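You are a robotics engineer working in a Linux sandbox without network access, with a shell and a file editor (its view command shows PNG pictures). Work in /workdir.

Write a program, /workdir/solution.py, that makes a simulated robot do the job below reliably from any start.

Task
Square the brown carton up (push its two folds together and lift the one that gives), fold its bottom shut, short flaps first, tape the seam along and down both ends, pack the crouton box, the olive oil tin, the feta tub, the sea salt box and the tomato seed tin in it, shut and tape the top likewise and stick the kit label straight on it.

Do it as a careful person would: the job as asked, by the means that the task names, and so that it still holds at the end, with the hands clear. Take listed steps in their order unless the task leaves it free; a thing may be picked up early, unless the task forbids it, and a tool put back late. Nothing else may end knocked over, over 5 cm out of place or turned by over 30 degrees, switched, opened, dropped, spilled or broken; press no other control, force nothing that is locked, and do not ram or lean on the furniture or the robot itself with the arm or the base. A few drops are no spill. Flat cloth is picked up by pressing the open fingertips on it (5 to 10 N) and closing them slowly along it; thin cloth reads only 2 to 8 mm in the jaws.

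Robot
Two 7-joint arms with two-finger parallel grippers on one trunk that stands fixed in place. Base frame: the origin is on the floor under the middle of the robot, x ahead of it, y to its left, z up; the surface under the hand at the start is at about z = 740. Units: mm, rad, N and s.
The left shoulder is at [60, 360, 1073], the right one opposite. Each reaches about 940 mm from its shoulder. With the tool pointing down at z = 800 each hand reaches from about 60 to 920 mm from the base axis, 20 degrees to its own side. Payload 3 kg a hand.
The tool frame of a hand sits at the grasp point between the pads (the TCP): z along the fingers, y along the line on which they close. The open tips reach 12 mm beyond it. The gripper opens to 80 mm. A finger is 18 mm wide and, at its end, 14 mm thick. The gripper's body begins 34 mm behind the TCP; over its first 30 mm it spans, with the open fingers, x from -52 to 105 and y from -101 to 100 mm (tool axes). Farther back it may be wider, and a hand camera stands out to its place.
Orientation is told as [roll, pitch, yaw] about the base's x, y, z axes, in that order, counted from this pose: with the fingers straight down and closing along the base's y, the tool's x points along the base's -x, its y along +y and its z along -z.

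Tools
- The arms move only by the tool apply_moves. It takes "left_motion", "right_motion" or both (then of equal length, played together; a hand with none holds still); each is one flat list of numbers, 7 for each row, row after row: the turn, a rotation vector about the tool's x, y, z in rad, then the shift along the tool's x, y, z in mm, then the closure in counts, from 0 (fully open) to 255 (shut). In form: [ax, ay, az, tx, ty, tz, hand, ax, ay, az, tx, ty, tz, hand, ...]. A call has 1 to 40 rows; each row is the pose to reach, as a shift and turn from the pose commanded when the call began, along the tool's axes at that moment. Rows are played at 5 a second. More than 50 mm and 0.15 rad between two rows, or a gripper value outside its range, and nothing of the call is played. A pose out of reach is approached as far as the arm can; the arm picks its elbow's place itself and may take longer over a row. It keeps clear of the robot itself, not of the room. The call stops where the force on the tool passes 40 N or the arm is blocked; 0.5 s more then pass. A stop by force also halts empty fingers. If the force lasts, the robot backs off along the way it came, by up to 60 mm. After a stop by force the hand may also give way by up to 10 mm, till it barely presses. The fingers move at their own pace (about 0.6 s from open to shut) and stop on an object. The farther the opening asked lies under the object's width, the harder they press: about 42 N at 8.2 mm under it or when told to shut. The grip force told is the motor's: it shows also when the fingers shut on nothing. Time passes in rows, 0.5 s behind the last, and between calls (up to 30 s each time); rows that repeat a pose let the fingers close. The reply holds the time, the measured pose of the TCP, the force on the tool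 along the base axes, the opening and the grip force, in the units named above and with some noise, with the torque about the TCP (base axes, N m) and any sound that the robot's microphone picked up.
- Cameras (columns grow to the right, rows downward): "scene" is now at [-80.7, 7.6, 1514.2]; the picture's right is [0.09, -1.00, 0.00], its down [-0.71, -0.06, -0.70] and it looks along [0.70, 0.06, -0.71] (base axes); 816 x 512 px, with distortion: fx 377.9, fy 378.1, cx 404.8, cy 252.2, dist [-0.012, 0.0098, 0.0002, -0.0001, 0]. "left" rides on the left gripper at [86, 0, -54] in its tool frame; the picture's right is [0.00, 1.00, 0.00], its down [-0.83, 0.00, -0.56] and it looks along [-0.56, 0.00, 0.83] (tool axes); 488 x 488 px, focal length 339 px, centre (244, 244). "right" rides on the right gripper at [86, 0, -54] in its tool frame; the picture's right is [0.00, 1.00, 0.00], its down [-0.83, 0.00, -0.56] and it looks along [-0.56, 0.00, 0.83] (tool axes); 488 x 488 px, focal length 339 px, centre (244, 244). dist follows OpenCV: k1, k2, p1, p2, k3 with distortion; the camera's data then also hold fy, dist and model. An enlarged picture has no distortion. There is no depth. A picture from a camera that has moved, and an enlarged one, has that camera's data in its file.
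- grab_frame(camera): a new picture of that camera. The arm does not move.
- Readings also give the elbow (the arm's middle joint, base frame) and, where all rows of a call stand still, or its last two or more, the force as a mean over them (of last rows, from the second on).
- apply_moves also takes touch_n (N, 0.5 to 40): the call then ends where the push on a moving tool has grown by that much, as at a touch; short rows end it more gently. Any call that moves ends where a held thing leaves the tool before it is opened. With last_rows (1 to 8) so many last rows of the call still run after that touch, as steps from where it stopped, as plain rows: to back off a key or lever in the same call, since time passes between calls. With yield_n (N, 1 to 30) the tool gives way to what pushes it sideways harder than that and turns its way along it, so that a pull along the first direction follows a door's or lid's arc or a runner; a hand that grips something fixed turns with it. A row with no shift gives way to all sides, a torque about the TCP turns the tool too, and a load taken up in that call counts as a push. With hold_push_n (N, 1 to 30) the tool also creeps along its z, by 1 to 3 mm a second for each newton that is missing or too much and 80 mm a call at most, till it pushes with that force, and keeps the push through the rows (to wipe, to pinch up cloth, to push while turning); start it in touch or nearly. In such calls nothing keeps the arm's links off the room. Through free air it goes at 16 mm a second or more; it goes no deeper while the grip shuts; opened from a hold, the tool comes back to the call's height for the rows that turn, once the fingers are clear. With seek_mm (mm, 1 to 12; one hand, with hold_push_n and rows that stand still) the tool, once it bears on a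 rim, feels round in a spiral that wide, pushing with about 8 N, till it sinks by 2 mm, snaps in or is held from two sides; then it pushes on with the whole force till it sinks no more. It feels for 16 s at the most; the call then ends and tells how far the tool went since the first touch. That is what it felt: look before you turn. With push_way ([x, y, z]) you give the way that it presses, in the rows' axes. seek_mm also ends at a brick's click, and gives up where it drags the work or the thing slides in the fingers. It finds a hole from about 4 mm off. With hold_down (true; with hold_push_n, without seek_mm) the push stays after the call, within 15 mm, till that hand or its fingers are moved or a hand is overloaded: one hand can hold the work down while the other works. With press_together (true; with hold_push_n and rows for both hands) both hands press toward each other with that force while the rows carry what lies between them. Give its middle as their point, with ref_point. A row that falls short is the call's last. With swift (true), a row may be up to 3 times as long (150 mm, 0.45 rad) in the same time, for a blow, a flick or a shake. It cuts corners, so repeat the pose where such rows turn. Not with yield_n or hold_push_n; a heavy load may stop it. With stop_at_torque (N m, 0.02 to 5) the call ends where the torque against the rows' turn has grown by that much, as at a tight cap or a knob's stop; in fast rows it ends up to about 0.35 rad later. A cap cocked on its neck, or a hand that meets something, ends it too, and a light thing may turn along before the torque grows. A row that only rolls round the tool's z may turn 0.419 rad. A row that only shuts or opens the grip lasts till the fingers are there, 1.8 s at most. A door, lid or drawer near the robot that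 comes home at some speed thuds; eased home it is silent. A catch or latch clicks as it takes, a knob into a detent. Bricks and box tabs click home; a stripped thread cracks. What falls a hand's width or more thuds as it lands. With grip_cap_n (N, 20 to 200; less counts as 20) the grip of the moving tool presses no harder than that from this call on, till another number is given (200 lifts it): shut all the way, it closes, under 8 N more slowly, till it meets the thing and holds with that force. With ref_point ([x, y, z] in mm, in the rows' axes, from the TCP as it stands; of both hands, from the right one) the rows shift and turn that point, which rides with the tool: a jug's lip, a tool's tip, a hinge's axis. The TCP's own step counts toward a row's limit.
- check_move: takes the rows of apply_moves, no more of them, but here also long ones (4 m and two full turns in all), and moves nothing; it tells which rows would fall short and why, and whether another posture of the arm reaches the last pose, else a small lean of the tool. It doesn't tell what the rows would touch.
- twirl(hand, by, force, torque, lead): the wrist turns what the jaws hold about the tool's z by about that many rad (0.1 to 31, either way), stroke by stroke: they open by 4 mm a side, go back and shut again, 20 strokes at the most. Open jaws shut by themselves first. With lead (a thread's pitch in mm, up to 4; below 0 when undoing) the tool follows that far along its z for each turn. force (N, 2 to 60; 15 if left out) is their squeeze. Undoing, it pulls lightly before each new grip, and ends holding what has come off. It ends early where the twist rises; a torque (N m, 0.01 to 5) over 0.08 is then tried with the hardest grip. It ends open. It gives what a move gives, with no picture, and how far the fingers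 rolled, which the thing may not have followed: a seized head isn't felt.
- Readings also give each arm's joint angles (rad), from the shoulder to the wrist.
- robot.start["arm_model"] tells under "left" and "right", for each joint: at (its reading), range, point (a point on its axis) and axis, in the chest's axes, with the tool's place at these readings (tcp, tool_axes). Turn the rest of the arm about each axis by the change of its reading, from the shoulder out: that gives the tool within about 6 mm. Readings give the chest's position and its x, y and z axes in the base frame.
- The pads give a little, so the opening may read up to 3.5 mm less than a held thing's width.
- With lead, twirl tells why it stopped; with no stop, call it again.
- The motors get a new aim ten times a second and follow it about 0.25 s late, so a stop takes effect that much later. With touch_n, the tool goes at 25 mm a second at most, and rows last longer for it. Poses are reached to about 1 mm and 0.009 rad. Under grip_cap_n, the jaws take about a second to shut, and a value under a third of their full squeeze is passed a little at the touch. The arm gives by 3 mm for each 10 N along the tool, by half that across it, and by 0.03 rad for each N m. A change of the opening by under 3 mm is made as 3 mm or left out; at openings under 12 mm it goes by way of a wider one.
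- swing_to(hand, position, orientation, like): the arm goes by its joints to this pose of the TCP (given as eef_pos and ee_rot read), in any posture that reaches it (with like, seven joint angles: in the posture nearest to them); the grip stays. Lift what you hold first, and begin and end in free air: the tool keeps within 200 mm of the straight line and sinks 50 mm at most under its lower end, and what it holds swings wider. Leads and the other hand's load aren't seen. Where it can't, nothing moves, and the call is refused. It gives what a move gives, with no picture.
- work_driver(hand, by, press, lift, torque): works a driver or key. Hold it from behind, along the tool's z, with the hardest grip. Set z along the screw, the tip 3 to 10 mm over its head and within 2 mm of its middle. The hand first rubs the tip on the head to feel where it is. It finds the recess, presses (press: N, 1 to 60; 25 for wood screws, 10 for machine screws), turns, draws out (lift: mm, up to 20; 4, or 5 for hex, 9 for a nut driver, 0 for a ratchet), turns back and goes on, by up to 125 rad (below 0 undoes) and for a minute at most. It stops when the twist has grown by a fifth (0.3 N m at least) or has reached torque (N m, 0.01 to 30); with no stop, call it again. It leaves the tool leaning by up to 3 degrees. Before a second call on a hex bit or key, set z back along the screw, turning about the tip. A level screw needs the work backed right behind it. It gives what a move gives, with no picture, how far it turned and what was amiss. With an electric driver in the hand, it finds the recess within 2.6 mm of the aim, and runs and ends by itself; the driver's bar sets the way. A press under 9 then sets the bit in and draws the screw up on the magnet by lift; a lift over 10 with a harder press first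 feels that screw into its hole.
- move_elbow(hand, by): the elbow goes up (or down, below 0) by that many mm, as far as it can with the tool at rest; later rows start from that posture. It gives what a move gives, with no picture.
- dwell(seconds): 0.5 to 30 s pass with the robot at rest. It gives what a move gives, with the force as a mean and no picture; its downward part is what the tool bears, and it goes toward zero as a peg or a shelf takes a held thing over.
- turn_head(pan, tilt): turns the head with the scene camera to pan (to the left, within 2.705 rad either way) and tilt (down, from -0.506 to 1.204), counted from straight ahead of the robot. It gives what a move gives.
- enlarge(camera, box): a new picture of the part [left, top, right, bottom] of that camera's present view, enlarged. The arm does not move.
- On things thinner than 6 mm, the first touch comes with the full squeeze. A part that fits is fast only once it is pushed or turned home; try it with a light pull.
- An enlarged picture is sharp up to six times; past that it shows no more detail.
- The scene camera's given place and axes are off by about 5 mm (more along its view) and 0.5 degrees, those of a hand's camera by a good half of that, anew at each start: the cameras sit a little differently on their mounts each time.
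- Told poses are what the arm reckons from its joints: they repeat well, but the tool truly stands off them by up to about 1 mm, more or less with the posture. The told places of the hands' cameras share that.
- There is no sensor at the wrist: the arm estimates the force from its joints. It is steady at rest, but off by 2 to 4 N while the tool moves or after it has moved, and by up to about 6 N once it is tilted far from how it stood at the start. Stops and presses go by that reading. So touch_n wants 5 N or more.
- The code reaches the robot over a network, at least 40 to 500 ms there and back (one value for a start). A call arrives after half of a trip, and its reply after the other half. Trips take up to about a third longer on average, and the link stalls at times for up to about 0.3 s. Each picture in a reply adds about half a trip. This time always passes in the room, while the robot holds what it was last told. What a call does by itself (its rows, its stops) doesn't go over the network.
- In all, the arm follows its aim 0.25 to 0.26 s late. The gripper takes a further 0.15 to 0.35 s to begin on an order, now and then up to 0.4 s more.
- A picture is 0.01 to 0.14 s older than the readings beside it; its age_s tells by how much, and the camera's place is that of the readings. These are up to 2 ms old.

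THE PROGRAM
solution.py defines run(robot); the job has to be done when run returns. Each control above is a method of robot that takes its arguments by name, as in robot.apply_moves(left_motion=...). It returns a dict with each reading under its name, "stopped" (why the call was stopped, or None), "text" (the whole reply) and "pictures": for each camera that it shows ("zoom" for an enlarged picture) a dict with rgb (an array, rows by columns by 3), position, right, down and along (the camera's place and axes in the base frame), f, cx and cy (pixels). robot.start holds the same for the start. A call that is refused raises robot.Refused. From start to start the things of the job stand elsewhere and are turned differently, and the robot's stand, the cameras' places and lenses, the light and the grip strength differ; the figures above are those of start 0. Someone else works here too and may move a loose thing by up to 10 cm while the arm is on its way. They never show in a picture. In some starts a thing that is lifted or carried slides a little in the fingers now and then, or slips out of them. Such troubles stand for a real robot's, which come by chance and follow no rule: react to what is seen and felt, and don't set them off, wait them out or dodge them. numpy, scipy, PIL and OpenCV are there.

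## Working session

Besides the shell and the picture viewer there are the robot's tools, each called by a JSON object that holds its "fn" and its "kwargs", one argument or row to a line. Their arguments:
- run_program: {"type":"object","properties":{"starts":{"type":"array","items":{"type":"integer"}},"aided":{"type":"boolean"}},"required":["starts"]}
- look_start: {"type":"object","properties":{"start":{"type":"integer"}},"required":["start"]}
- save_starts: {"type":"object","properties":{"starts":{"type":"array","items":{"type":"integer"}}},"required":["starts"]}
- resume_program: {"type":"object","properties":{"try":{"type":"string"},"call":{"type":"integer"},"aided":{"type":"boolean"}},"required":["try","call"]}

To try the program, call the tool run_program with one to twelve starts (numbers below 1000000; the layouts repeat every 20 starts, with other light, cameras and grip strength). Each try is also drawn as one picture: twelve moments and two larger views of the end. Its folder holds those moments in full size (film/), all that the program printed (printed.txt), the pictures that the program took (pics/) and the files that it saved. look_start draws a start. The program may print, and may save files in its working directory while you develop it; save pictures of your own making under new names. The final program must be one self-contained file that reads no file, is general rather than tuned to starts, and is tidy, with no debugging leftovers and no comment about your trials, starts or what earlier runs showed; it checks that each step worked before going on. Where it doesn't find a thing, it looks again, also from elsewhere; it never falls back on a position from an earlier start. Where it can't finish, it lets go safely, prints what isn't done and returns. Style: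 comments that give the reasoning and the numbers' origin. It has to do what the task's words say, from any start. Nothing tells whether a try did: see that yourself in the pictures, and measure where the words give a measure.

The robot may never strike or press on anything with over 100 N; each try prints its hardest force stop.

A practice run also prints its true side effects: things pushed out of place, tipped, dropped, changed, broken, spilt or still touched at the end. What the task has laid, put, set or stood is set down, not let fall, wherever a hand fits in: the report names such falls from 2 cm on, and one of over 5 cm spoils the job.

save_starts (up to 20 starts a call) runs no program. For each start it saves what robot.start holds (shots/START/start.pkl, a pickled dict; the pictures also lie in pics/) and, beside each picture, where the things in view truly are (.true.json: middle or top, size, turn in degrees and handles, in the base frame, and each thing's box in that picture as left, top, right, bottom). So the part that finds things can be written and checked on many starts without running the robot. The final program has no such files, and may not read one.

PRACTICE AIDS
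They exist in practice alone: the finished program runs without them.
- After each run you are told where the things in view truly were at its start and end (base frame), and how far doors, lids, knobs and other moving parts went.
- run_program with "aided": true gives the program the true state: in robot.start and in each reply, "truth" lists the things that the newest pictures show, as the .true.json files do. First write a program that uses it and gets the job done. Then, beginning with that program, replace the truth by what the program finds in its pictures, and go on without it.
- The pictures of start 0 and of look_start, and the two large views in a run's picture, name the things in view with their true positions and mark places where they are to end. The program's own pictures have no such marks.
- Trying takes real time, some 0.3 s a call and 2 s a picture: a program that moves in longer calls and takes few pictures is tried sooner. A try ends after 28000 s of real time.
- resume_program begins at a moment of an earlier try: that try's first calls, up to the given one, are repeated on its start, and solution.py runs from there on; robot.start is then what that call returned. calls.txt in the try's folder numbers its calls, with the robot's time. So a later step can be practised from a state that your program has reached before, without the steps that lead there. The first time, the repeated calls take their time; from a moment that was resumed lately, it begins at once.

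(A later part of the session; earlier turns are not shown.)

View /tmp/p1.png

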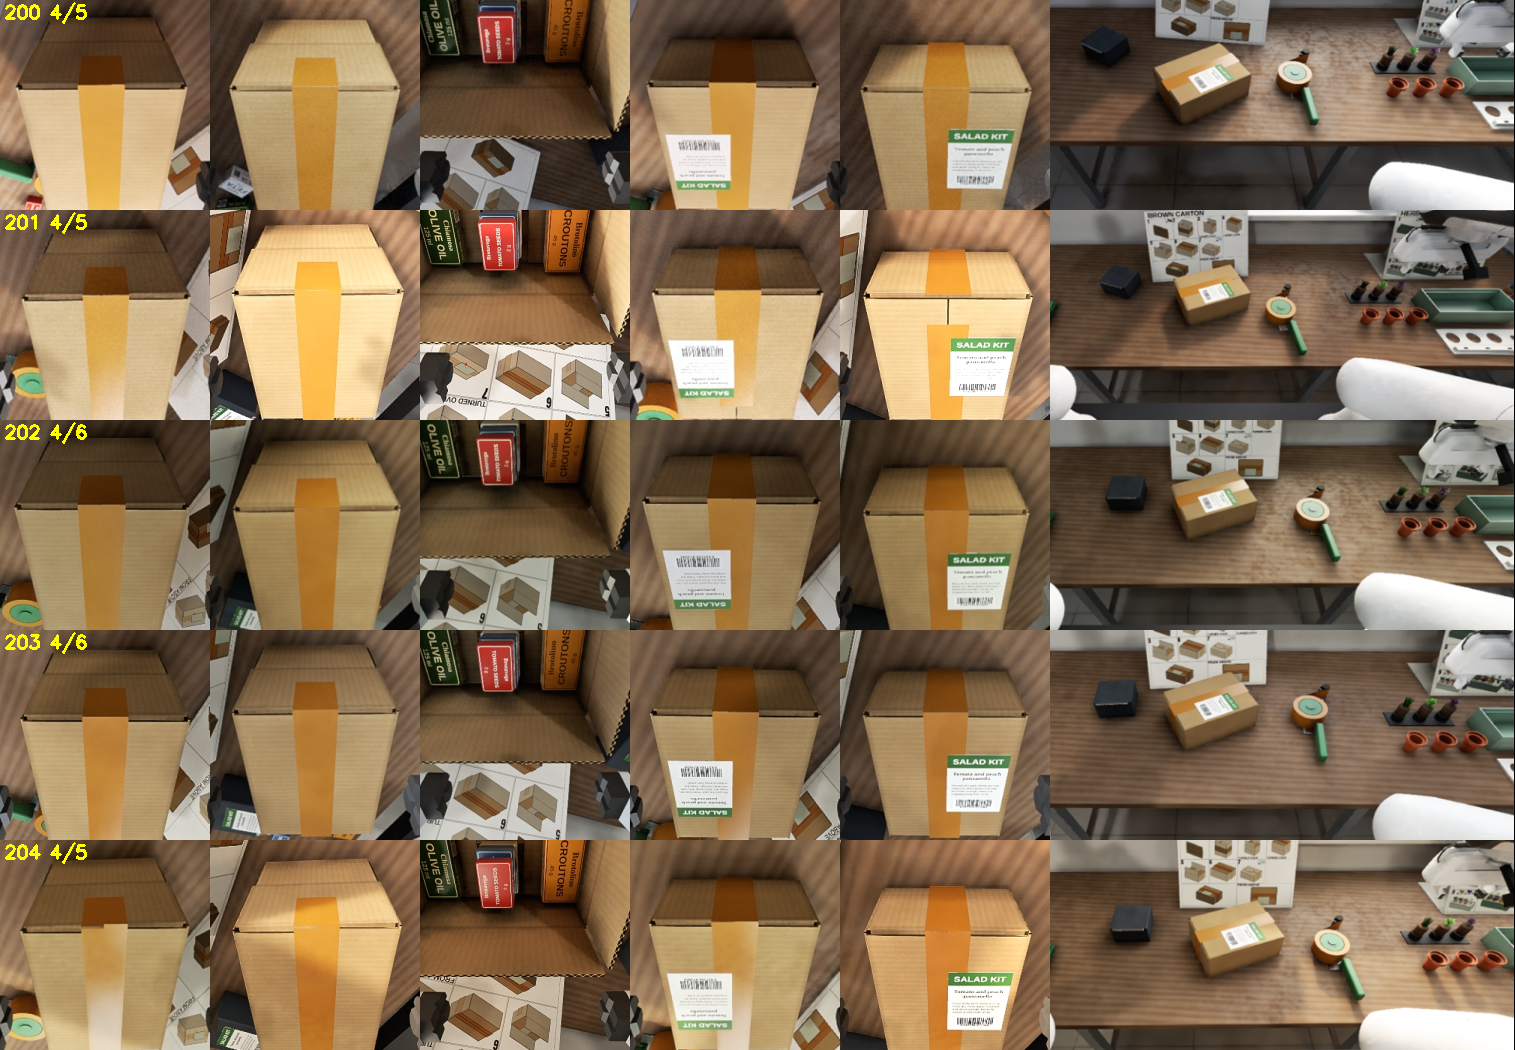

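View /tmp/p2.png

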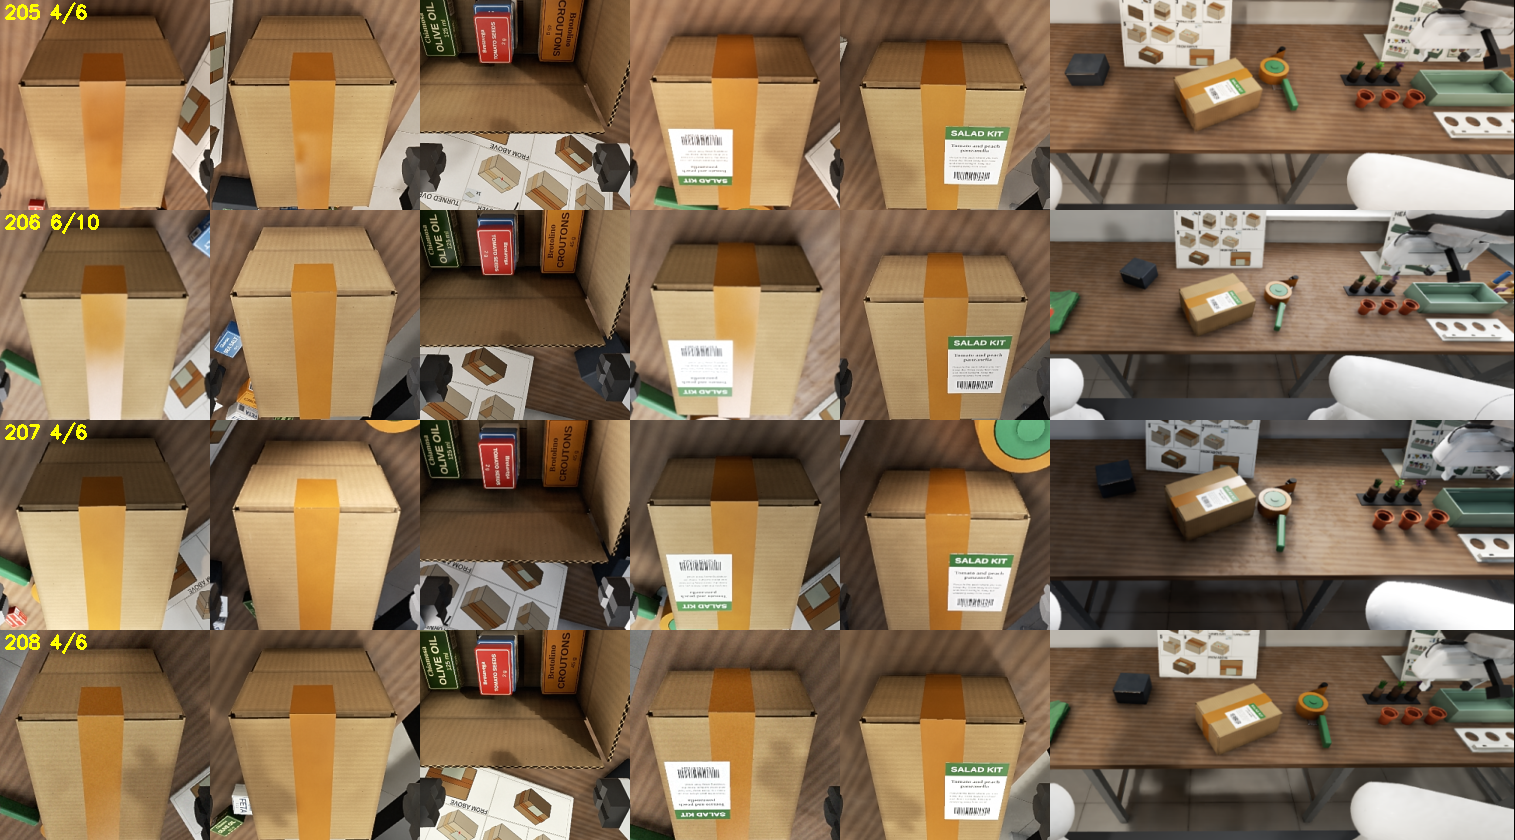

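```bash
cd /workdir && cat src/67_tape.py
```

```text
# ---------------------------------------------------------------------------------------------
# Taping

def find_lost_gun(job):
    """From afar the gun's green handle can be made out, but not how it lies; so go and look at it from close by.

    Each try takes new pictures, as a gun that lies on its back can creep on over the table.
    """
    area, examined = (job.room.front - 100, job.room.front + 670, -760, 400), []
    for look in (STAND_BY,) + FURTHER_LOOKS:
        job.go(ANYWHERE, aside=True, **{h: [above(*look, hand=h)] for h in HANDS})
        views = job.overview(170) + [job.eyes.hand(h) for h in HANDS]
        guesses = [(gun_middle(gun), score) for gun, score in gun_guesses(views, area, job.blocks())]
        if not guesses:
            continue
        spot = max(guesses, key=lambda g: g[1] * 0.6 ** sum(norm(g[0] - old) < 150 for old in examined))[0]
        examined.append(spot)
        note('glimpse', _f(spot), '%.2f' % guesses[0][1])  # DEV
        views = job.views_round(spot)
        gun = find_fallen_gun(views, np.clip(near(spot, 260), -900, area[1]), job.blocks())
        if gun:
            return job.put('tape gun', gun)
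    raise Unfinished('cannot find the tape gun')


def gun_is_there(job, hand):
    """Look at the gun again from close by; tells whether it is still about where it was seen."""
    if lies_flat(job.seen['tape gun']):
        return job.look('tape gun', [hand]) < 25
    views = [job.eyes.hand(hand), job.eyes.scene(near(job.room.things['tape gun'][0].centre, 210))]
    gun = job.seen['tape gun']
    for spread in ((9, 9, 3, 5, 3, 4), (4, 4, 3, 5, 3, 3)):
        gun, quality = fit_gun(gun, views, job.blocks('tape gun'), spread)
    note('refit gun q%.2f' % quality)  # DEV
    if quality < 0.4:
        job.remove('tape gun')
        return False
    job.put('tape gun', gun)
    return True


def round_gun(grip, gun):
    """The open hand at a grip. A grip is told in the gun's axes, with the gun's width there as its opening."""
    return shifted(placed(grip, *gun), 0, grip[2] + 24)


def way_to(step):
    return [shifted(back(step, 70), 60 * Z), back(step, 70), step]


def grasp_gun(job, hand, grip):
    """Tells whether the gun is in the hand."""
    def step():
        return round_gun(grip, job.seen['tape gun'])

    arms = job.arms
    try:
        job.go(**{hand: way_to(step())[::2]})
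        if not gun_is_there(job, hand):
            return False
        arms.move(25, **{hand: [back(step(), 70), back(step(), 30)]})
        touched = arms.move(touch=10, **{hand: [step()]})
    except Stopped as why:  # close to its shoulder the arm keeps more room than its geometry tells
        note('missed', hand, str(why)[:60])  # DEV
        job.missed.append((hand, step()))
        job.withdraw(str(why))
        job.stand_by(hand)
        return False
    if not touched:
        arms.jaws(cap=200, **{hand: 0})
        if abs(arms.opening(hand) - grip[2]) < 5:
            balls = np.c_[(GUN_BALLS[:, :3] - grip[0]) @ grip[1], GUN_BALLS[:, 3]]
            job.hold(hand, 'tape gun', shifted(grip, 0, 0), balls)
            if not job.gun_taken:  # it goes back to where it is first taken, in case someone has moved it
                job.gun_home, job.gun_taken = job.seen['tape gun'], True
            arms.nudge(**{hand: 30 * Z})
            arms.nudge(25, **{hand: 80 * Z})
            return True
        arms.jaws(**{hand: step()[2]})
    arms.move(25, **{hand: [back(step(), 70)]})
    return False


def missed_before(job, hand, grip):
    step = round_gun(grip, job.seen['tape gun'])
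    return any(h == hand and np.less(distance(step, missed), (15, 0.15)).all() for h, missed in job.missed)


def can_grip(job, hand, grip):
    """Whether the hand has room for this grip on the gun as it lies, and the arm can get there."""
    step, blocks = round_gun(grip, job.seen['tape gun']), job.blocks('tape gun') + [job.room.wall()]
    return (not missed_before(job, hand, grip) and gap_to(blocks, *way_to(step)) > 5
            and hand_points(step)[:, 2].min() > TABLE + 2 and margin(blocks, **{hand: way_to(step)}) > -0.04)


def fallen_grips(lies):
    """Grips on the handle of a gun that lies rolled by so many quarters."""
    upright, unmoved = rx(-90 * lies), (np.zeros(3), np.eye(3))
    grips = [(HANDLE.at((x, 0, 0)) + 3 * upright[:, 2], upright @ ry(lean) @ DOWN @ rz(turned), 32 if lies % 2 else 22)
             for x in (36, 10) for lean in (0, -25, 25) for turned in (0, 180)]  # the plate reaches to 50
    return [grip for grip in grips if gap_to(gun_boxes(*unmoved), round_gun(grip, unmoved)) > 3]


def plan_carrying(job, hand, grip, roll):
    """A place near its home where the gun can be set down rolled by so much, and the steps there."""
    def way(place):
        return [placed(s, place * (1, 1, 0), rz(place[2])) for s in (shifted(step, 130 * Z), step, away)]

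    gun = on_table(np.zeros(2), ry(10 * (roll != 0)) @ rx(roll))  # nose down, to give the hand room
    step = shifted(placed(grip, *gun), 0, 70)
    step = shifted(step, Z * max(0, TABLE + 8 - hand_points(step)[:, 2].min()))
    # From level jaws the handle would be taken along on the lower finger, so those turn down as they leave.
    away = back((step[0], rx(-70 * (roll == -95)) @ step[1], 70), 60)
    flat = on_table(np.zeros(2), np.eye(3))
    zone = underside([step, away, *way_to(round_gun(GUN_GRIP, flat))], gun_boxes(*gun) + gun_boxes(*flat))
    home = Box(job.gun_home[0] + job.gun_home[1] @ HANDLE.centre, job.gun_home[1], (0, 0, 0))
    offsets = grid_of(range(-120, 241, 30), range(-120, 421, 30), range(-180, 180, 20))
    places = np.r_[home.centre[:2], home.yaw()] + offsets
    low = spread_out(zone[zone[:, 2] < TABLE + 120][::10], places)[..., :2]
    nearest = spread_out(gun[0] + GUN_BALLS[1:4, :3] @ gun[1].T, places)[..., 0].min(1)
    edge = max(job.room.front + 40, 320) + 100 * (roll == -95)  # set on its edge, it rolls on by up to 80 mm
    cost = (0.3 * norm(offsets) + 20 * np.maximum(0, edge - nearest)
            + 10 * np.maximum(0, 30 - cKDTree(job.clutter[:, :2]).query(low)[0].min(1)))
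    choice = job.round_about('tape gun').choose(places, cost, zone, lambda p: margin(**{hand: way(p)}))
    return choice, grip, way(choice.place)


def carry_gun(job):
    """Bring a fallen gun toward its home, and tip it from its back on its edge or from there on its plate.

    Tells whether there is a way to do that.
    """
    arms, frame = job.arms, job.seen['tape gun'][1]
    sides = [lies for lies in (0, 1, 3, 2) if (frame @ rx(-90 * lies))[2, 2] > cos(65)]
    for lies, hand in itertools.product(sides, dict.fromkeys(['right', hand_for(job.room.things['tape gun'][0])])):
        roll = (0, 42, -95, -42)[lies]  # past its balance, which is at rolls of 54, -70 and -111 degrees
        grips = [grip for grip in fallen_grips(lies) if can_grip(job, hand, grip)]
        plans = [plan for plan in (plan_carrying(job, hand, grip, roll) for grip in grips[:4]) if plan[0].cost < 600]
        note('carry gun', hand, lies, [(round(p[0].cost), _f(p[0].place), p[0].hinder) for p in plans])  # DEV
        if plans:
            break
    else:
        return False
    choice, grip, (high, step, away) = min(plans, key=lambda plan: plan[0].cost)
    clear_for(job, choice)
    if grasp_gun(job, hand, grip):
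        arms.lift(TABLE + 200, hand)  # held behind its weight, the gun may nod
        job.go(**{hand: [shifted(s, 0, 0) for s in (high, step, away)]})
        arms.move(20, **{hand: [shifted(step, 30 * Z, 0)]})
        arms.move(6, touch=9, **{hand: [shifted(step, 0, 0)]})
        job.let_go(hand, 70)
        arms.ease(**{hand: [shifted(away, arms.aim[hand][0] - step[0])]})
        arms.ease(25, **{hand: [shifted(arms.aim[hand], 90 * Z)]})
    return True


def push_gun_over(job):
    """A gun on its edge would roll away if it were drawn. Pushed at the top of its roll, it falls on its plate."""
    arms, middle = job.arms, job.room.things['tape gun'][0].centre
    hand, way = hand_for(job.room.things['tape gun'][0]), -unit(job.seen['tape gun'][1][:, 2] * (1, 1, 0))
    pushes = [[(middle + 35 * Z - 55 * way, axes(way * sin(lean) - Z * cos(lean), way) @ rz(turned), 12)]
              for lean in (25, 45) for turned in range(0, 360, 45)]
    step = easiest(hand, pushes, job.blocks() + [job.room.wall()])[0]
    high = shifted(back(step, 50), 50 * Z)
    note('push gun over', _f(step[0]), _f(step[1][:, 2], 1), '%.0f' % gap_to(job.blocks(), step))  # DEV
    job.go(**{hand: [high, step]})
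    if gun_is_there(job, hand):
        job.remove('tape gun')
        arms.move(**{hand: [back(step, 50), step]})
        arms.move(6, **{hand: [shifted(step, 75 * way)]})
        arms.ease(25, **{hand: [step, high]})


def drag_gun(job):
    """Draw a gun that cannot be grasped by the top of its roll to where there is more room."""
    boxes, room = gun_boxes(*job.seen['tape gun']), job.round_about('tape gun')
    points, middle = np.concatenate([skin(box) for box in boxes]), boxes[0].centre
    top, hand = np.r_[middle[:2], max(top_of(box) for box in boxes[:5])], hand_for(boxes[0])

    def worth(by):
        reach = norm((middle + by - MIRROR[hand] @ SHOULDER)[:2])
        return (sum(min(room.gap(points + by * part), 70) for part in (0.3, 0.6, 1))
                - np.interp(reach, (200, 520, 650, 1000), (160, 0, 65, 1300))  # far out, the hand cannot turn freely
                - 3 * max(0, job.room.front + 90 - (middle + by)[0]) - 3 * max(0, abs((middle + by)[1]) - 460))

    by = max((rz(a) @ (110, 0, 0) for a in range(0, 360, 15)), key=worth)
    path = dragging(hand, top, by, room.blocks() + [room.wall()], (0, 20, 40))
    note('drag gun', _f(top), _f(by), _f(path[0][1][:, 2], 1))  # DEV
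    job.go(**{hand: [shifted(path[0], 110 * Z)] + path})
    job.remove('tape gun')
    drag(job.arms, 12, **{hand: path})


def take_gun(job):
    for _ in range(16):
        if 'tape gun' not in job.room.things:
            job.find_again('tape gun')
        note('gun', _f(job.seen['tape gun'][0] + job.seen['tape gun'][1] @ (-141.5, 49.5, 0)), _f(Rotation.from_matrix(job.seen['tape gun'][1]).as_euler('xyz', degrees=True)), 'true', *[_P.truth['green tape gun'][k] for k in ('centre', 'yaw', 'tilt')])  # DEV
        # At its home the gun is taken even where the hand brushes the carton, which is measured afterwards.
        at_home = not job.gun_taken or np.less(distance(job.seen['tape gun'], job.gun_home), (15, 0.1)).all()
        if lies_flat(job.seen['tape gun']) and (at_home and not missed_before(job, 'right', GUN_GRIP)
                                                or can_grip(job, 'right', GUN_GRIP)):
            if grasp_gun(job, 'right', GUN_GRIP):
                return
            continue
        job.gun_taken = True
        if not carry_gun(job):
            (push_gun_over if abs(job.seen['tape gun'][1][2, 2]) < 0.6 else drag_gun)(job)
    raise Unfinished('cannot pick up the tape gun')


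def put_gun_back(job):
    arms = job.arms
    if 'right' not in job.held:
        take_gun(job)
    step = placed(job.grip['right'], *job.gun_home)
    job.go(right=[shifted(step, 110 * Z), step])
    arms.move(25, right=[shifted(step, 40 * Z)])
    arms.move(6, right=[shifted(step, 8 * Z)])  # a gun that has tipped in the jaws lands 20 mm early
    arms.move(CREEP, right=[shifted(step, Z)])
    job.let_go('right', 42)
    job.put('tape gun', job.gun_home)
    arms.ease(25, right=[back(arms.aim['right'], 60), shifted(back(arms.aim['right'], 60), 60 * Z)])


def slide_back(job):
    """Take a carton that has been pushed off its place by its end walls, and bring it back."""
    def grip(place, gap, up=0):
        return wall_grip(np.r_[place[:2], c.origin[2] - 45 + up], place[2], roll, gap, tilt)

    arms, c, goal = job.arms, job.look_at_carton(job.carton), job.work_place
    now, blocks, options = np.r_[c.xy, c.yaw], job.room.blocks(), []
    for roll, tilt in ((0, -12), (0, -35), (180, 12), (180, 35)):  # any steeper, the fingers slip
        way = pair([grip(now, 18, 110), grip(now, 18), grip(goal, 18)])
        options.append((min(margin(blocks, **way), gap_to(blocks, *way['left'], *way['right']) / 50), roll, tilt, way))
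    _, roll, tilt, way = max(options, key=lambda option: option[0])
    note('slide back', _f(now), _f(goal), [(round(o[0], 2), *o[1:3]) for o in options])  # DEV
    job.go(**way)
    arms.move(25, **pair([grip(now, 18, 20)]))
    arms.move(**pair([grip(now, 12), grip(now, 6)]))
    arms.move(CREEP, **pair([grip(now, -3.3), grip(now, -3.3, 5)]))
    arms.move(**pair([grip(goal, -3.3, 5)]))
    job.carton = Carton(goal[:2], goal[2], c.bottom_up, c.skew, c.flaps, c.taped)
    arms.move(CREEP, **pair([grip(goal, -3.3), grip(goal, 6)]))
    arms.move(25, **pair([grip(goal, 18), grip(goal, 30, 130)]))
    job.look_at_carton(job.carton)


def lay_tape(job):
    """Run the gun up the right end, along the seam and down the left end, and cut the tape."""
    def hold(c):
        """The left hand shuts both flaps with its open jaws, which leave the tape's lane free."""
        return [c.fingers_on(1, 0, 62, height, 64, 50) for height in (120, 60, 0)]

    def gun(y, height, angle):
        return placed(job.grip['right'], *c.gun(y, height, angle))

    def roller():
        """Where the roller is aimed: along the seam, and above the top."""
        return ((gun_at(arms.aim['right'], job.grip['right'])[0] - c.origin) @ c.frame - 7.5 * Z)[1:]

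    def tell(tag):  # DEV
        note(tag, _f(roller(), 1), 'F', _f(arms.force('right') @ c.frame), 'T', _f(arms.reading['right_torque'] @ c.frame, 1), '|', _f(arms.force('left') @ c.frame), arms.heard.count('rip'), 'snap' in arms.heard)  # DEV

    arms = job.arms
    if 'right' not in job.held:
        if job.off_place() > 30 and 'tape gun' in job.room.things:  # elsewhere the arms may have no room to cross
            slide_back(job)
        take_gun(job)
    c = job.come_to_carton(lambda c: {
        'right': [placed(job.grip['right'], *c.gun(*way)) for way in [(-175, 80, 5)] + TAPE_WAY], 'left': hold(c)})
    if job.off_place() > 30:
        put_gun_back(job)
        raise Stopped('the carton does not stay in its place')
    grip = find_gun_grip(job.views, arms.pose('right'), job.grip['right'])
    if grip is None:
        put_gun_back(job)
        raise Stopped('the gun does not sit right in the jaws')
    job.grip['right'] = grip
    true_gun()  # DEV
    arms.move(20, left=hold(c)[1:2])
    free = {'left': arms.force('left')}
    arms.move(7, left=hold(c)[2:])
    if not arms.press(20, 14, free, left=-Z):
        raise Stopped('the carton is not under the hand')
    tell('held')  # DEV
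    arms.move(25, right=[gun(-175, 80, 5), gun(-170, -45, 5)])
    arms.move(right=[gun(-150, -45, 5), gun(-144, -45, 5)])
    # The roller, 12 mm in radius, presses with about 6 N when aimed 7 mm too deep. The arm's reading of
    # the force is too rough to go by alone; but the tape rips when it sticks, which it does from 4 N on.
    free, arms.heard = {'right': arms.force('right')}, ''
    for wall in range(-131, -118, 2):
        stuck = 'rip' in arms.heard
        arms.move(CREEP, right=[gun(wall, -45, 5)])
        if stuck:
            break
    tell('wall')  # DEV
    if 'rip' not in arms.heard:
        raise Stopped('the tape does not stick')
    corner = [gun(-END + (END + wall) * cos(a), -3 + 12.5 * sin(a), 5) for a in (0, 20, 45, 70, 90)]
    arms.move(6, right=corner + [gun(-105, 9.5, 5)])
    tell('corner')  # DEV
    arms.press(7, 6, free, right=-Z)
    top = roller()[1]
    tell('top')  # DEV
    arms.move(right=[gun(-20, top, 5)])
    # 100 mm of tape hold the flaps down.
    arms.nudge(6, left=12 * Z)
    arms.ease(FAST, left=[shifted(arms.aim['left'], c.frame @ (0, 110, 110))])
    job.stand_by('left')
    arms.move(right=[gun(112, top, 5)])
    tell('end')  # DEV
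    # To roll down the end the gun must trail far over, and the left hand must hold the carton again.
    arms.move(right=[gun(112, 24, 5)] + [gun(112, 24, angle) for angle in np.linspace(5, -58, 9)])
    holds = [c.steadying(height) for height in (70, 0, -8)]
    job.go(left=holds)
    arms.move(20, left=[shifted(holds[1], 10 * Z)])
    free = {'left': arms.force('left')}
    arms.move(CREEP, left=[holds[1]])
    arms.press(18, 11, free, left=-Z)
    tell('held')  # DEV
    # Pressed on while it rounds this corner, the roller would hook behind it.
    arms.move(5, right=[gun(118, 14, -58)] + [gun(END + 16 * sin(a), 16 * cos(a), -58) for a in (0, 30, 60, 90)]
              + [gun(END + 17, -14, -58)])
    # Pushed down the wall ahead of the hand, it would dig in and shove the carton. So it presses step by step.
    wall, deepest = END + 9, END + 1
    for height in (-14, -32, -47, -52, -TAIL):
        arms.move(6, right=[gun(wall + 9, roller()[1], -58), gun(wall + 9, height, -58)])
        arms.heard = ''
        for y in np.arange(wall + 1.5, deepest, -1.5):
            arms.move(CREEP, right=[gun(y, height, -58)])
            if 'rip' in arms.heard:
                wall, deepest = y, y - 3.5
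                break
        tell('wall')  # DEV
    wall = roller()[0]
    for angle in range(-48, -27, 4):  # tipped up, the gun sets its blade on the tape
        arms.move(right=[gun(wall, -TAIL, angle)])
        if 'snap' in arms.heard:
            break
    tell(angle)  # DEV
    job.carton = c.with_flaps(SHUT, True)
    arms.move(right=[gun(150, -TAIL, angle)])
    arms.ease(25, right=[gun(150, -50, -55), gun(148, 35, -55)], left=[shifted(holds[0], 30 * Z)])
    job.stand_by('left')
    arms.ease(30, right=[gun(100, 45, -50), gun(60, 45, 5), gun(-175, 70, 5)])


def tape(job):
    for _ in range(3):
        job.attempt(lay_tape)
        job.attempt(put_gun_back)
        c = job.look_at_carton(job.carton)
        DEBUG[:] = [0]; note('taped', _f(taped_share(job.views, c), 2), _f([d.min() for d in DEBUG[1:]], 2)); DEBUG.clear()  # DEV
        if c.taped and taped_share(job.views, c).min() > 0.7:
            return
    raise Unfinished('the tape does not hold all along')
```

```bash
cd /workdir && grep -n "def taped_share" -A24 src/*.py | cut -d- -f3- ; for r in 121_start201 122_start201; do ./py - $r <<'EOF'
import sys
L=[l.split() for l in open(f'/workdir/runs/{sys.argv[1]}/calls.txt') if l[0].isdigit()]
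s=''
for i in range(520,680):
    s+=f"{L[i][0]+':' if i%5==4 else ''}{L[i][3][0]}{float(L[i][1])-float(L[i-1][1]):.1f} "
print(sys.argv[1],s)
EOF
done; sed -n '/##### tape_top/,/##### stick/p' runs/122_start201/log.txt | cut -c1-190 | sed -n 18,62p
```

```text
src/40_steps.py:245:def taped_share(views, c):
    """The shares of the right tail, the seam and the left tail that show tape.

    Tape takes the blue out of the card's colour. Where it glares, another picture shows that.
    """
    def blue(view, points):
        r, _, b = np.moveaxis(view.light(view.project(points)), -1, 0)
        return b - r

    shares = []
    for leg, normal in enumerate(np.array([-Y, Z, Y]) @ c.frame.T):
        lines = np.array([np.linspace(*c.lane(x)[leg:leg + 2], 14)[1:-1] for x in (-38, -14, 14, 38)])
        step = np.zeros(lines.shape[1])
        for v in views:
            if unit(v.eye - lines[0, 0]) @ normal > 0.15:
                b = blue(v, lines)
                step = np.maximum(step, (b[::3].max(0) - b[1:3].max(0)) * v.shows(lines).all(0))
        if DEBUG: DEBUG.append(step.round(2))  # DEV
        shares.append(np.mean(step > 0.25))
    return np.array(shares)


def wall_grip(centre, yaw, roll, gap, tilt=None):
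    """Open jaws against both end walls; roll turns the carton over, about its seam.

121_start201 s1.8 a1.5 g0.0 g0.1 525:e0.1 s2.1 s1.7 s1.8 a0.9 530:g0.1 a2.0 a1.9 a2.0 a1.4 535:a1.7 s2.1 s1.4 s1.8 s1.7 540:a1.0 s1.7 s1.6 s1.7 a1.0 545:g0.0 g0.1 e0.0 a1.7 a2.6 550:a0.9 a1.0 a0.9 a2.2 a1.3 555:a1.8 a1.0 a3.7 a1.0 a0.9 560:a2.4 a1.1 a1.6 s2.0 s1.8 565:s1.2 a1.4 a3.2 a6.2 s1.9 570:s2.4 s1.7 a1.5 a1.4 a1.5 575:a1.0 a0.9 a1.0 a0.9 a3.6 580:a1.2 a1.3 a1.0 a0.9 a1.8 585:a1.3 a1.8 a1.4 a0.9 a1.0 590:a1.3 a1.4 a0.9 a1.0 a1.0 595:a1.3 a1.4 a0.9 a1.0 a1.3 600:a1.2 a1.8 a2.5 s2.5 s2.5 605:a2.3 a4.3 s1.9 s1.7 s1.9 610:a1.1 a1.4 a2.0 a1.3 a1.8 615:a2.4 s2.6 a1.7 s2.0 s1.9 620:s2.0 a1.4 g0.1 g0.1 e0.0 625:s2.0 s2.3 a1.7 s1.7 s1.9 630:s1.8 a1.4 g0.1 a1.9 a3.5 635:a1.2 a1.3 a5.2 a1.3 g0.1 640:e0.1 s1.8 s2.0 a1.0 g0.0 645:e0.1 a1.8 a4.1 a1.7 s1.9 650:s1.9 a1.5 a1.5 a1.4 a1.0 655:a0.9 a1.0 a0.9 a1.6 a2.6 660:a1.3 a1.2 s2.1 s2.2 a1.4 665:a2.2 a1.4 a0.9 a1.0 a0.9 670:a1.0 a1.1 a1.4 a1.4 a0.9 675:a1.0 a0.9 a1.0 a1.2 a1.3 680:a1.4 
122_start201 a5.2 a3.1 a1.6 s1.5 525:a1.4 s1.9 a1.5 g0.0 g0.1 530:e0.1 s2.1 s1.7 s1.7 a1.0 535:g0.0 a2.1 a1.9 a2.0 a1.4 540:a1.8 s2.1 s1.4 s1.7 s1.8 545:a1.0 s1.8 s1.9 a1.0 g0.0 550:g0.1 e0.1 a1.7 a2.5 a1.0 555:a0.9 a1.0 a2.1 a1.4 a1.8 560:a0.9 a3.8 a0.9 a1.0 a2.4 565:a1.1 a1.8 s1.5 s1.6 s1.8 570:a1.4 a3.2 a6.1 s2.5 s2.2 575:s1.3 a1.4 a1.6 a1.7 a1.0 580:a0.9 a1.0 a0.9 a3.6 a1.2 585:a1.3 a1.0 a0.9 a1.8 a1.4 590:a0.9 a1.8 a1.3 a1.0 a1.0 595:a1.3 a1.4 a0.9 a1.0 a0.9 600:a1.4 a1.3 a1.0 a1.4 a1.1 605:a1.9 a2.5 s1.7 s2.5 a1.7 610:a5.2 s2.1 s2.8 s2.5 a1.0 615:a1.4 a1.9 a1.4 a1.8 a2.0 620:s2.4 a1.7 s1.9 s2.1 a1.0 625:g0.1 g0.0 e0.1 s2.3 s2.5 630:a1.7 s1.8 s1.8 s1.8 a1.4 635:g0.1 a1.8 a3.6 a1.8 a5.3 640:a1.4 g0.0 e0.1 s2.6 s2.0 645:a1.7 g0.1 e0.1 a1.8 a4.1 650:a1.3 s2.0 s2.1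 a1.4 a1.6 655:a1.3 a1.0 a1.0 a0.9 a1.8 660:a2.5 a1.5 a1.2 s2.1 s2.2 665:a1.6 a2.2 a1.4 a0.9 a1.0 670:a0.9 a1.2 a1.3 a1.4 a1.0 675:a1.0 a1.0 a0.9 a1.2 a1.3 680:a1.6 
546 swing<travel<go<come_to_carton<lay_tape<attempt<tape<attempt t862.2 l:513 74 993 F -1 -1 -1 o80 r:651 -223 1098 F -2 2 -7 o22
547 swing<travel<go<come_to_carton<lay_tape<attempt<tape<attempt t864.1 l:544 56 981 F -0 -1 0 o80 r:651 -223 1098 F -2 1 -7 o22
548 move<travel<go<come_to_carton<lay_tape<attempt<tape<attempt t865.1 l:544 57 980 F -0 -1 -0 o64 r:651 -223 1098 F -2 1 -7 o22
549 hand<see_carton<come_to_carton<lay_tape<attempt<tape<attempt 
550 hand<see_carton<come_to_carton<lay_tape<attempt<tape<attempt 
551 scene<see_carton<come_to_carton<lay_tape<attempt<tape<attempt 
# carton 574 -15 22.1 -0.0 50 47 88 102 False q0.56 TRUE C 651 18 792 y-68 t90 bbf=90 btf=51 bw=90 fbf=90 ftf=46 lbf=90 ltf=87 lw=90 rbf=90 rtf=87 rw=90
# gun grip 0.5 0.5 -0.4 q0.59
# gun off -0.1 0.1 0.8 | handle -1.4 -0.4 0.9 True
552 move<lay_tape<attempt<tape<attempt t867.0 l:544 56 920 F -0 -1 0 o64 r:651 -223 1098 F -2 1 -6 o22
553 move<lay_tape<attempt<tape<attempt t869.5 l:544 56 864 F 2 -1 8 o64 r:651 -223 1098 F -2 1 -6 o22
554 move<press<lay_tape<attempt<tape<attempt t870.5 l:545 56 861 F 2 -1 10 o64 r:651 -223 1098 F -2 1 -6 o22
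555 move<press<lay_tape<attempt<tape<attempt t871.4 l:544 56 859 F 1 -1 14 o64 r:651 -223 1098 F -2 2 -6 o22
556 move<press<lay_tape<attempt<tape<attempt t872.4 l:546 56 859 F 0 0 18 o64 r:650 -223 1098 F -2 1 -6 o22
# held -174.5 79.8 F -1 2 -6 T -0.0 -0.3 -0.3 | 0 -0 18 0 True
557 move<lay_tape<attempt<tape<attempt t874.5 l:546 56 859 F 0 -0 18 o64 r:648 -218 973 F -2 2 -7 o22
558 move<lay_tape<attempt<tape<attempt t875.9 l:546 56 859 F 1 -1 18 o64 r:638 -194 974 F -3 1 -6 o22
559 move<lay_tape<attempt<tape<attempt t877.7 l:546 56 859 F 1 -1 18 o64 r:634 -184 974 F -1 -1 -8 o22 heard: rip
560 move<lay_tape<attempt<tape<attempt t878.6 l:546 56 859 F 1 -1 18 o64 r:634 -182 974 F -1 -2 -9 o22
# wall -129.0 -45.0 F -2 -1 -9 T -0.9 -0.6 -0.5 | 0 -1 18 1 False
561 move<lay_tape<attempt<tape<attempt t882.4 l:546 56 859 F 1 -1 18 o64 r:624 -158 1029 F -2 2 -7 o22 heard: rip
# corner -105.0 9.5 F -1 2 -7 T -0.1 -0.3 -0.2 | 0 -1 18 2 False
562 move<press<lay_tape<attempt<tape<attempt t883.3 l:546 56 859 F 1 -1 18 o64 r:624 -158 1028 F -2 1 -3 o22
563 move<press<lay_tape<attempt<tape<attempt t884.3 l:546 56 859 F 1 -1 18 o64 r:624 -159 1028 F -2 1 0 o22 heard: rip
# top -105.0 6.5 F -1 1 0 T 0.1 -0.5 -0.2 | 0 -1 18 3 False
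564 move<lay_tape<attempt<tape<attempt t886.7 l:546 56 859 F 1 -1 18 o64 r:592 -78 1027 F -4 2 2 o22 heard: rip, rip
565 move<nudge<lay_tape<attempt<tape<attempt t887.8 l:544 56 864 F -1 -1 -1 o64 r:593 -78 1027 F -4 2 3 o22
566 move<ease<lay_tape<attempt<tape<attempt t889.6 l:503 158 974 F 0 -1 -0 o64 r:592 -79 1027 F -4 4 2 o22
567 swing<travel<go<stand_by<lay_tape<attempt<tape<attempt t891.1 l:512 251 1035 F 1 -2 -1 o64 r:593 -78 1027 F -4 3 3 o22
568 swing<travel<go<stand_by<lay_tape<attempt<tape<attempt t892.7 l:474 383 1068 F 0 -1 -0 o64 r:593 -78 1027 F -4 3 3 o22
569 swing<travel<go<stand_by<lay_tape<attempt<tape<attempt t894.5 l:380 540 1101 F 2 0 1 o64 r:593 -78 1027 F -4 4 2 o22
570 move<travel<go<stand_by<lay_tape<attempt<tape<attempt t895.9 l:380 540 1099 F 2 0 0 o80 r:593 -79 1027 F -4 4 2 o22
571 move<lay_tape<attempt<tape<attempt t899.1 l:380 540 1100 F 2 -0 1 o80 r:544 44 1027 F -4 2 1 o22 heard: rip, rip
# end 112.0 6.5 F -3 4 1 T 0.1 -0.6 -0.4 | 2 -1 1 7 False
572 move<lay_tape<attempt<tape<attempt t905.2 l:380 540 1099 F 0 -1 1 o80 r:479 211 994 F -1 3 -6 o22
573 swing<travel<go<lay_tape<attempt<tape<attempt t907.7 l:561 388 1094 F 0 0 0 o80 r:479 211 994 F -1 2 -6 o22
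574 swing<travel<go<lay_tape<attempt<tape<attempt t909.9 l:632 98 1025 F 0 0 -0 o80 r:479 211 994 F -3 3 -6 o22
575 swing<travel<go<lay_tape<attempt<tape<attempt t911.2 l:629 -36 928 F 1 0 2 o80 r:479 210 994 F -3 3 -4 o22
576 move<travel<go<lay_tape<attempt<tape<attempt t912.6 l:630 -35 928 F 0 0 -0 o17 r:479 211 994 F -3 3 -5 o22
577 move<lay_tape<attempt<tape<attempt t914.2 l:630 -37 868 F -0 0 1 o17 r:479 211 994 F -3 3 -5 o22
578 move<lay_tape<attempt<tape<attempt t915.9 l:630 -37 858 F -1 0 2 o17 r:479 211 994 F -3 3 -5 o22
579 move<press<lay_tape<attempt<tape<attempt t916.9 l:630 -37 856 F -1 1 4 o17 r:479 211 994 F -3 3 -5 o22
580 move<press<lay_tape<attempt<tape<attempt t917.8 l:630 -37 856 F -3 3 9 o17 r:479 211 994 F -3 3 -5 o22
581 move<press<lay_tape<attempt<tape<attempt t918.8 l:630 -37 856 F -5 4 15 o17 r:478 211 994 F -3 3 -5 o22
582 move<press<lay_tape<attempt<tape<attempt t919.7 l:630 -37 856 F -6 5 17 o17 r:478 211 994 F -3 3 -5 o22
```

```bash
cd /workdir && ./py - <<'EOF'
import glob,re,collections,numpy as np
R=[];T=[]
for f in sorted(glob.glob('/workdir/runs/*/log.txt')):
    run=f.split('/')[-2]
    if int(run[:3])<77: continue
    s=open(f).read()
    for m in re.finditer(r'# corner (\S+) (\S+) F (\S+) (\S+) (\S+) T.*? (\d+) \w+\n((?:\d.*\n)*)# top (\S+) (\S+) F (\S+) (\S+) (\S+) T.*? (\d+) \w+\n(.*)\n',s):
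        steps=m[7].splitlines()
        R.append((run,float(m[9]),float(m[5]),float(m[12]),len(steps),''.join('r' if 'rip' in l else '-' for l in steps),m[14].count('rip')))
    for m in re.finditer(r'# taped (.*)',s): T.append((run,[float(x) for x in m[1].split()]))
print(len(R),collections.Counter(r[5] for r in R))
print('top',np.percentile([r[1] for r in R],(0,5,25,50,75,95,100)),'rips in run',collections.Counter(r[6] for r in R))
for r in R:
    if 'r' not in r[5] or r[6]!=2: print(r)
print(len(T)); 
for run,t in T:
    if min(t[:3])<1 or min(t[3:],default=1)<0.3: print(run,t)
EOF
```

```text
170 Counter({'-': 47, '': 39, '--': 34, 'r-': 18, 'r': 14, '---': 10, '-r': 5, '----': 2, '--r': 1})
top [3.9 6.5 7.4 8.3 8.8 9.5 9.5] rips in run Counter({2: 169, 0: 1})
('077_start0', 7.9, -2.0, 1.0, 2, '--', 2)
('077_start0', 8.4, -2.0, 2.0, 1, '-', 2)
('077_start10', 9.5, 4.0, 4.0, 0, '', 2)
('077_start10', 9.5, 4.0, 4.0, 0, '', 2)
('077_start10', 7.6, -0.0, 6.0, 2, '--', 2)
('077_start10', 8.5, 2.0, 5.0, 1, '-', 2)
('077_start10', 9.5, 4.0, 4.0, 0, '', 2)
('077_start11', 8.4, -1.0, 3.0, 1, '-', 2)
('077_start11', 7.5, -2.0, 3.0, 2, '--', 2)
('077_start12', 6.2, -5.0, 3.0, 2, '--', 2)
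('077_start12', 5.7, -4.0, 4.0, 2, '--', 2)
('077_start13', 9.5, 2.0, 2.0, 0, '', 2)
('077_start13', 7.3, -2.0, 5.0, 2, '--', 2)
('077_start13', 8.4, -1.0, 2.0, 1, '-', 2)
('077_start13', 9.5, 2.0, 2.0, 0, '', 2)
('077_start14', 8.6, -1.0, 2.0, 1, '-', 2)
('077_start4', 7.6, -1.0, 4.0, 2, '--', 2)
('077_start4', 6.6, -3.0, 7.0, 3, '---', 2)
('077_start4', 7.4, -1.0, 2.0, 2, '--', 2)
('077_start6', 9.5, 3.0, 3.0, 0, '', 2)
('077_start6', 7.5, -1.0, 4.0, 2, '--', 2)
('078_start10', 9.5, 4.0, 4.0, 0, '', 2)
('079_start4', 8.6, 1.0, 4.0, 1, '-', 2)
('080_start10', 8.8, 1.0, 4.0, 1, '-', 2)
('080_start10', 9.5, 4.0, 4.0, 0, '', 2)
('080_start10', 8.0, 1.0, 5.0, 2, '--', 2)
('080_start10', 8.5, 1.0, 5.0, 1, '-', 2)
('080_start10', 7.9, 0.0, 7.0, 2, '--', 2)
('080_start14', 8.2, -3.0, 2.0, 1, '-', 2)
('080_start14', 7.1, -5.0, 2.0, 2, '--', 2)
('080_start16', 7.1, -3.0, 4.0, 2, '--', 2)
('080_start16', 7.9, -2.0, 3.0, 1, '-', 2)
('080_start17', 8.4, -0.0, 2.0, 3, '---', 2)
('080_start17', 9.1, 0.0, 0.0, 1, '-', 2)
('080_start18', 7.1, -2.0, 4.0, 3, '---', 2)
('080_start19', 8.6, -1.0, 2.0, 1, '-', 2)
('080_start7', 6.8, -4.0, 2.0, 2, '--', 2)
('081_start21', 8.8, 3.0, 6.0, 1, '-', 2)
('081_start21', 9.5, 6.0, 6.0, 0, '', 2)
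('081_start27', 7.4, -3.0, 3.0, 2, '--', 2)
('081_start33', 7.3, -3.0, 4.0, 2, '--', 2)
('081_start36', 8.5, -0.0, 3.0, 1, '-', 2)
('081_start36', 9.5, 4.0, 4.0, 0, '', 2)
('081_start38', 9.5, 6.0, 6.0, 0, '', 2)
('081_start38', 8.7, 2.0, 6.0, 1, '-', 2)
('081_start39', 8.5, -0.0, 3.0, 1, '-', 2)
('081_start39', 6.6, -2.0, 6.0, 2, '--', 2)
('082_start20', 7.0, -4.0, 4.0, 2, '--', 2)
('082_start23', 8.7, 0.0, 3.0, 1, '-', 2)
('082_start24', 9.5, 5.0, 5.0, 0, '', 2)
('082_start25', 8.3, -1.0, 3.0, 1, '-', 2)
('082_start26', 7.9, -4.0, 2.0, 1, '-', 2)
('082_start26', 6.6, -6.0, 4.0, 2, '--', 2)
('082_start28', 8.1, -1.0, 3.0, 1, '-', 2)
('082_start28', 9.5, 5.0, 5.0, 0, '', 2)
('082_start29', 9.5, 4.0, 4.0, 0, '', 2)
('082_start29', 7.6, -1.0, 5.0, 2, '--', 2)
('082_start32', 7.7, -3.0, 2.0, 2, '--', 2)
('082_start34', 6.1, -3.0, 5.0, 4, '----', 2)
('084_start23', 7.9, -2.0, 2.0, 2, '--', 2)
('084_start23', 9.5, 3.0, 3.0, 0, '', 2)
('084_start24', 9.5, 3.0, 3.0, 0, '', 2)
('084_start31', 8.3, -2.0, 2.0, 1, '-', 2)
('084_start32', 7.5, -2.0, 4.0, 2, '--', 2)
('084_start32', 9.5, 4.0, 4.0, 0, '', 2)
('084_start45', 9.5, 1.0, 1.0, 0, '', 2)
('084_start45', 9.5, 3.0, 3.0, 0, '', 2)
('084_start48', 8.5, -0.0, 3.0, 1, '-', 2)
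('084_start48', 8.4, -1.0, 2.0, 1, '-', 2)
('084_start50', 8.3, -2.0, 2.0, 1, '-', 2)
('099_start24', 9.5, 5.0, 5.0, 0, '', 2)
('099_start24', 9.5, 3.0, 3.0, 0, '', 2)
('099_start42', 9.5, 2.0, 2.0, 0, '', 2)
('099_start42', 8.1, -4.0, 0.0, 1, '-', 2)
('099_start47', 3.9, -4.0, 5.0, 4, '----', 2)
('099_start49', 6.5, -4.0, 2.0, 2, '--', 2)
('099_start50', 6.2, -5.0, 3.0, 2, '--', 2)
('099_start50', 9.5, 3.0, 3.0, 0, '', 2)
('099_start51', 9.5, 2.0, 2.0, 0, '', 2)
('099_start51', 8.4, -1.0, 2.0, 1, '-', 2)
('099_start54', 7.4, -3.0, 5.0, 2, '--', 2)
('099_start54', 6.9, -7.0, -0.0, 2, '--', 2)
('099_start73', 9.5, 3.0, 3.0, 0, '', 2)
('099_start73', 8.6, -1.0, 3.0, 1, '-', 2)
('105_start111', 8.7, -2.0, 2.0, 1, '-', 2)
('105_start112', 8.6, -1.0, 3.0, 1, '-', 2)
('106_start4', 8.4, 3.0, 6.0, 3, '---', 2)
('107_start0', 8.4, -2.0, 2.0, 1, '-', 2)
('107_start5', 8.6, -2.0, 2.0, 1, '-', 2)
('108_start11', 8.5, 0.0, 4.0, 1, '-', 2)
('108_start11', 8.3, -1.0, 2.0, 1, '-', 2)
('108_start11', 9.5, 3.0, 3.0, 0, '', 2)
('108_start11', 8.2, -1.0, 4.0, 1, '-', 2)
('108_start11', 9.5, 3.0, 3.0, 0, '', 2)
('108_start12', 7.3, -2.0, 3.0, 3, '---', 2)
('109_start1', 7.1, -3.0, 3.0, 2, '--', 2)
('109_start11', 8.4, -0.0, 4.0, 1, '-', 2)
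('109_start11', 6.5, -4.0, 4.0, 2, '--', 2)
('110_start13', 9.5, 1.0, 1.0, 0, '', 2)
('110_start13', 8.7, -1.0, 3.0, 1, '-', 2)
('111_start17', 9.5, 0.0, 0.0, 0, '', 2)
('111_start17', 8.4, 2.0, 5.0, 3, '---', 2)
('111_start4', 9.5, 6.0, 6.0, 0, '', 2)
('111_start4', 7.5, -1.0, 5.0, 2, '--', 2)
('111_start6', 9.5, 4.0, 4.0, 0, '', 2)
('111_start6', 9.5, 3.0, 3.0, 0, '', 0)
('112_start14', 7.1, -1.0, 5.0, 3, '---', 2)
('112_start9', 8.2, -2.0, 1.0, 1, '-', 2)
('112_start9', 9.5, 2.0, 2.0, 0, '', 2)
('112_start9', 9.5, 3.0, 3.0, 0, '', 2)
('118_start124', 8.1, -2.0, 4.0, 1, '-', 2)
('118_start124', 8.1, -2.0, 4.0, 1, '-', 2)
('118_start130', 8.3, -3.0, 0.0, 1, '-', 2)
('118_start131', 9.5, 2.0, 2.0, 0, '', 2)
('118_start131', 9.5, 1.0, 1.0, 0, '', 2)
('118_start132', 7.4, -4.0, 3.0, 3, '---', 2)
('118_start132', 8.9, -2.0, 1.0, 1, '-', 2)
('118_start133', 6.7, -3.0, 7.0, 3, '---', 2)
('118_start133', 7.5, -0.0, 6.0, 2, '--', 2)
('118_start134', 9.5, 0.0, 0.0, 0, '', 2)
('118_start134', 8.1, -4.0, 0.0, 1, '-', 2)
('118_start135', 7.8, -2.0, 2.0, 2, '--', 2)
('118_start136', 9.5, 3.0, 3.0, 0, '', 2)
('118_start137', 7.2, -2.0, 4.0, 2, '--', 2)
('118_start137', 7.8, -5.0, 0.0, 1, '-', 2)
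('118_start138', 9.0, -4.0, -0.0, 1, '-', 2)
('118_start139', 9.5, 2.0, 2.0, 0, '', 2)
('118_start139', 8.4, -2.0, 2.0, 1, '-', 2)
('122_start200', 8.2, 3.0, 6.0, 3, '---', 2)
('122_start201', 8.4, -0.0, 3.0, 2, '--', 2)
('122_start209', 8.4, -0.0, 3.0, 1, '-', 2)
('122_start209', 8.5, -0.0, 3.0, 1, '-', 2)
138
077_start0 [1.0, 1.0, 0.75, 0.68, 0.56, 0.0]
077_start11 [1.0, 1.0, 0.75, 0.7, 0.63, 0.0]
077_start11 [1.0, 1.0, 1.0, 0.59, 0.65, 0.26]
077_start12 [1.0, 1.0, 0.75, 0.44, 0.53, 0.0]
077_start12 [1.0, 1.0, 1.0, 0.67, 0.54, 0.27]
077_start14 [1.0, 1.0, 0.75, 0.65, 0.53, 0.02]
077_start4 [1.0, 1.0, 0.67, 0.6, 0.41, 0.0]
077_start4 [1.0, 1.0, 0.67, 0.6, 0.41, 0.0]
077_start4 [1.0, 1.0, 0.67, 0.61, 0.41, 0.0]
077_start6 [1.0, 1.0, 0.83, 0.7, 0.61, 0.02]
077_start6 [1.0, 1.0, 1.0, 0.55, 0.57, 0.26]
077_start7 [1.0, 1.0, 0.75, 0.66, 0.52, 0.02]
079_start4 [1.0, 1.0, 0.92, 0.6, 0.4, 0.13]
080_start14 [1.0, 1.0, 0.92, 0.63, 0.58, 0.17]
080_start16 [1.0, 1.0, 0.0, 0.63, 0.51, 0.0]
082_start32 [0.25, 1.0, 1.0, 0.0, 0.56, 0.48]
082_start32 [0.25, 1.0, 1.0, 0.0, 0.58, 0.52]
082_start32 [0.25, 1.0, 1.0, 0.0, 0.57, 0.59]
084_start32 [0.25, 1.0, 1.0, 0.0, 0.55, 0.63]
108_start2 [0.17, 1.0, 1.0, 0.0, 0.53, 0.63]
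118_start124 [1.0, 1.0, 0.92, 0.71, 0.53, 0.24]
118_start134 [1.0, 1.0, 0.92, 0.73, 0.59, 0.18]
```

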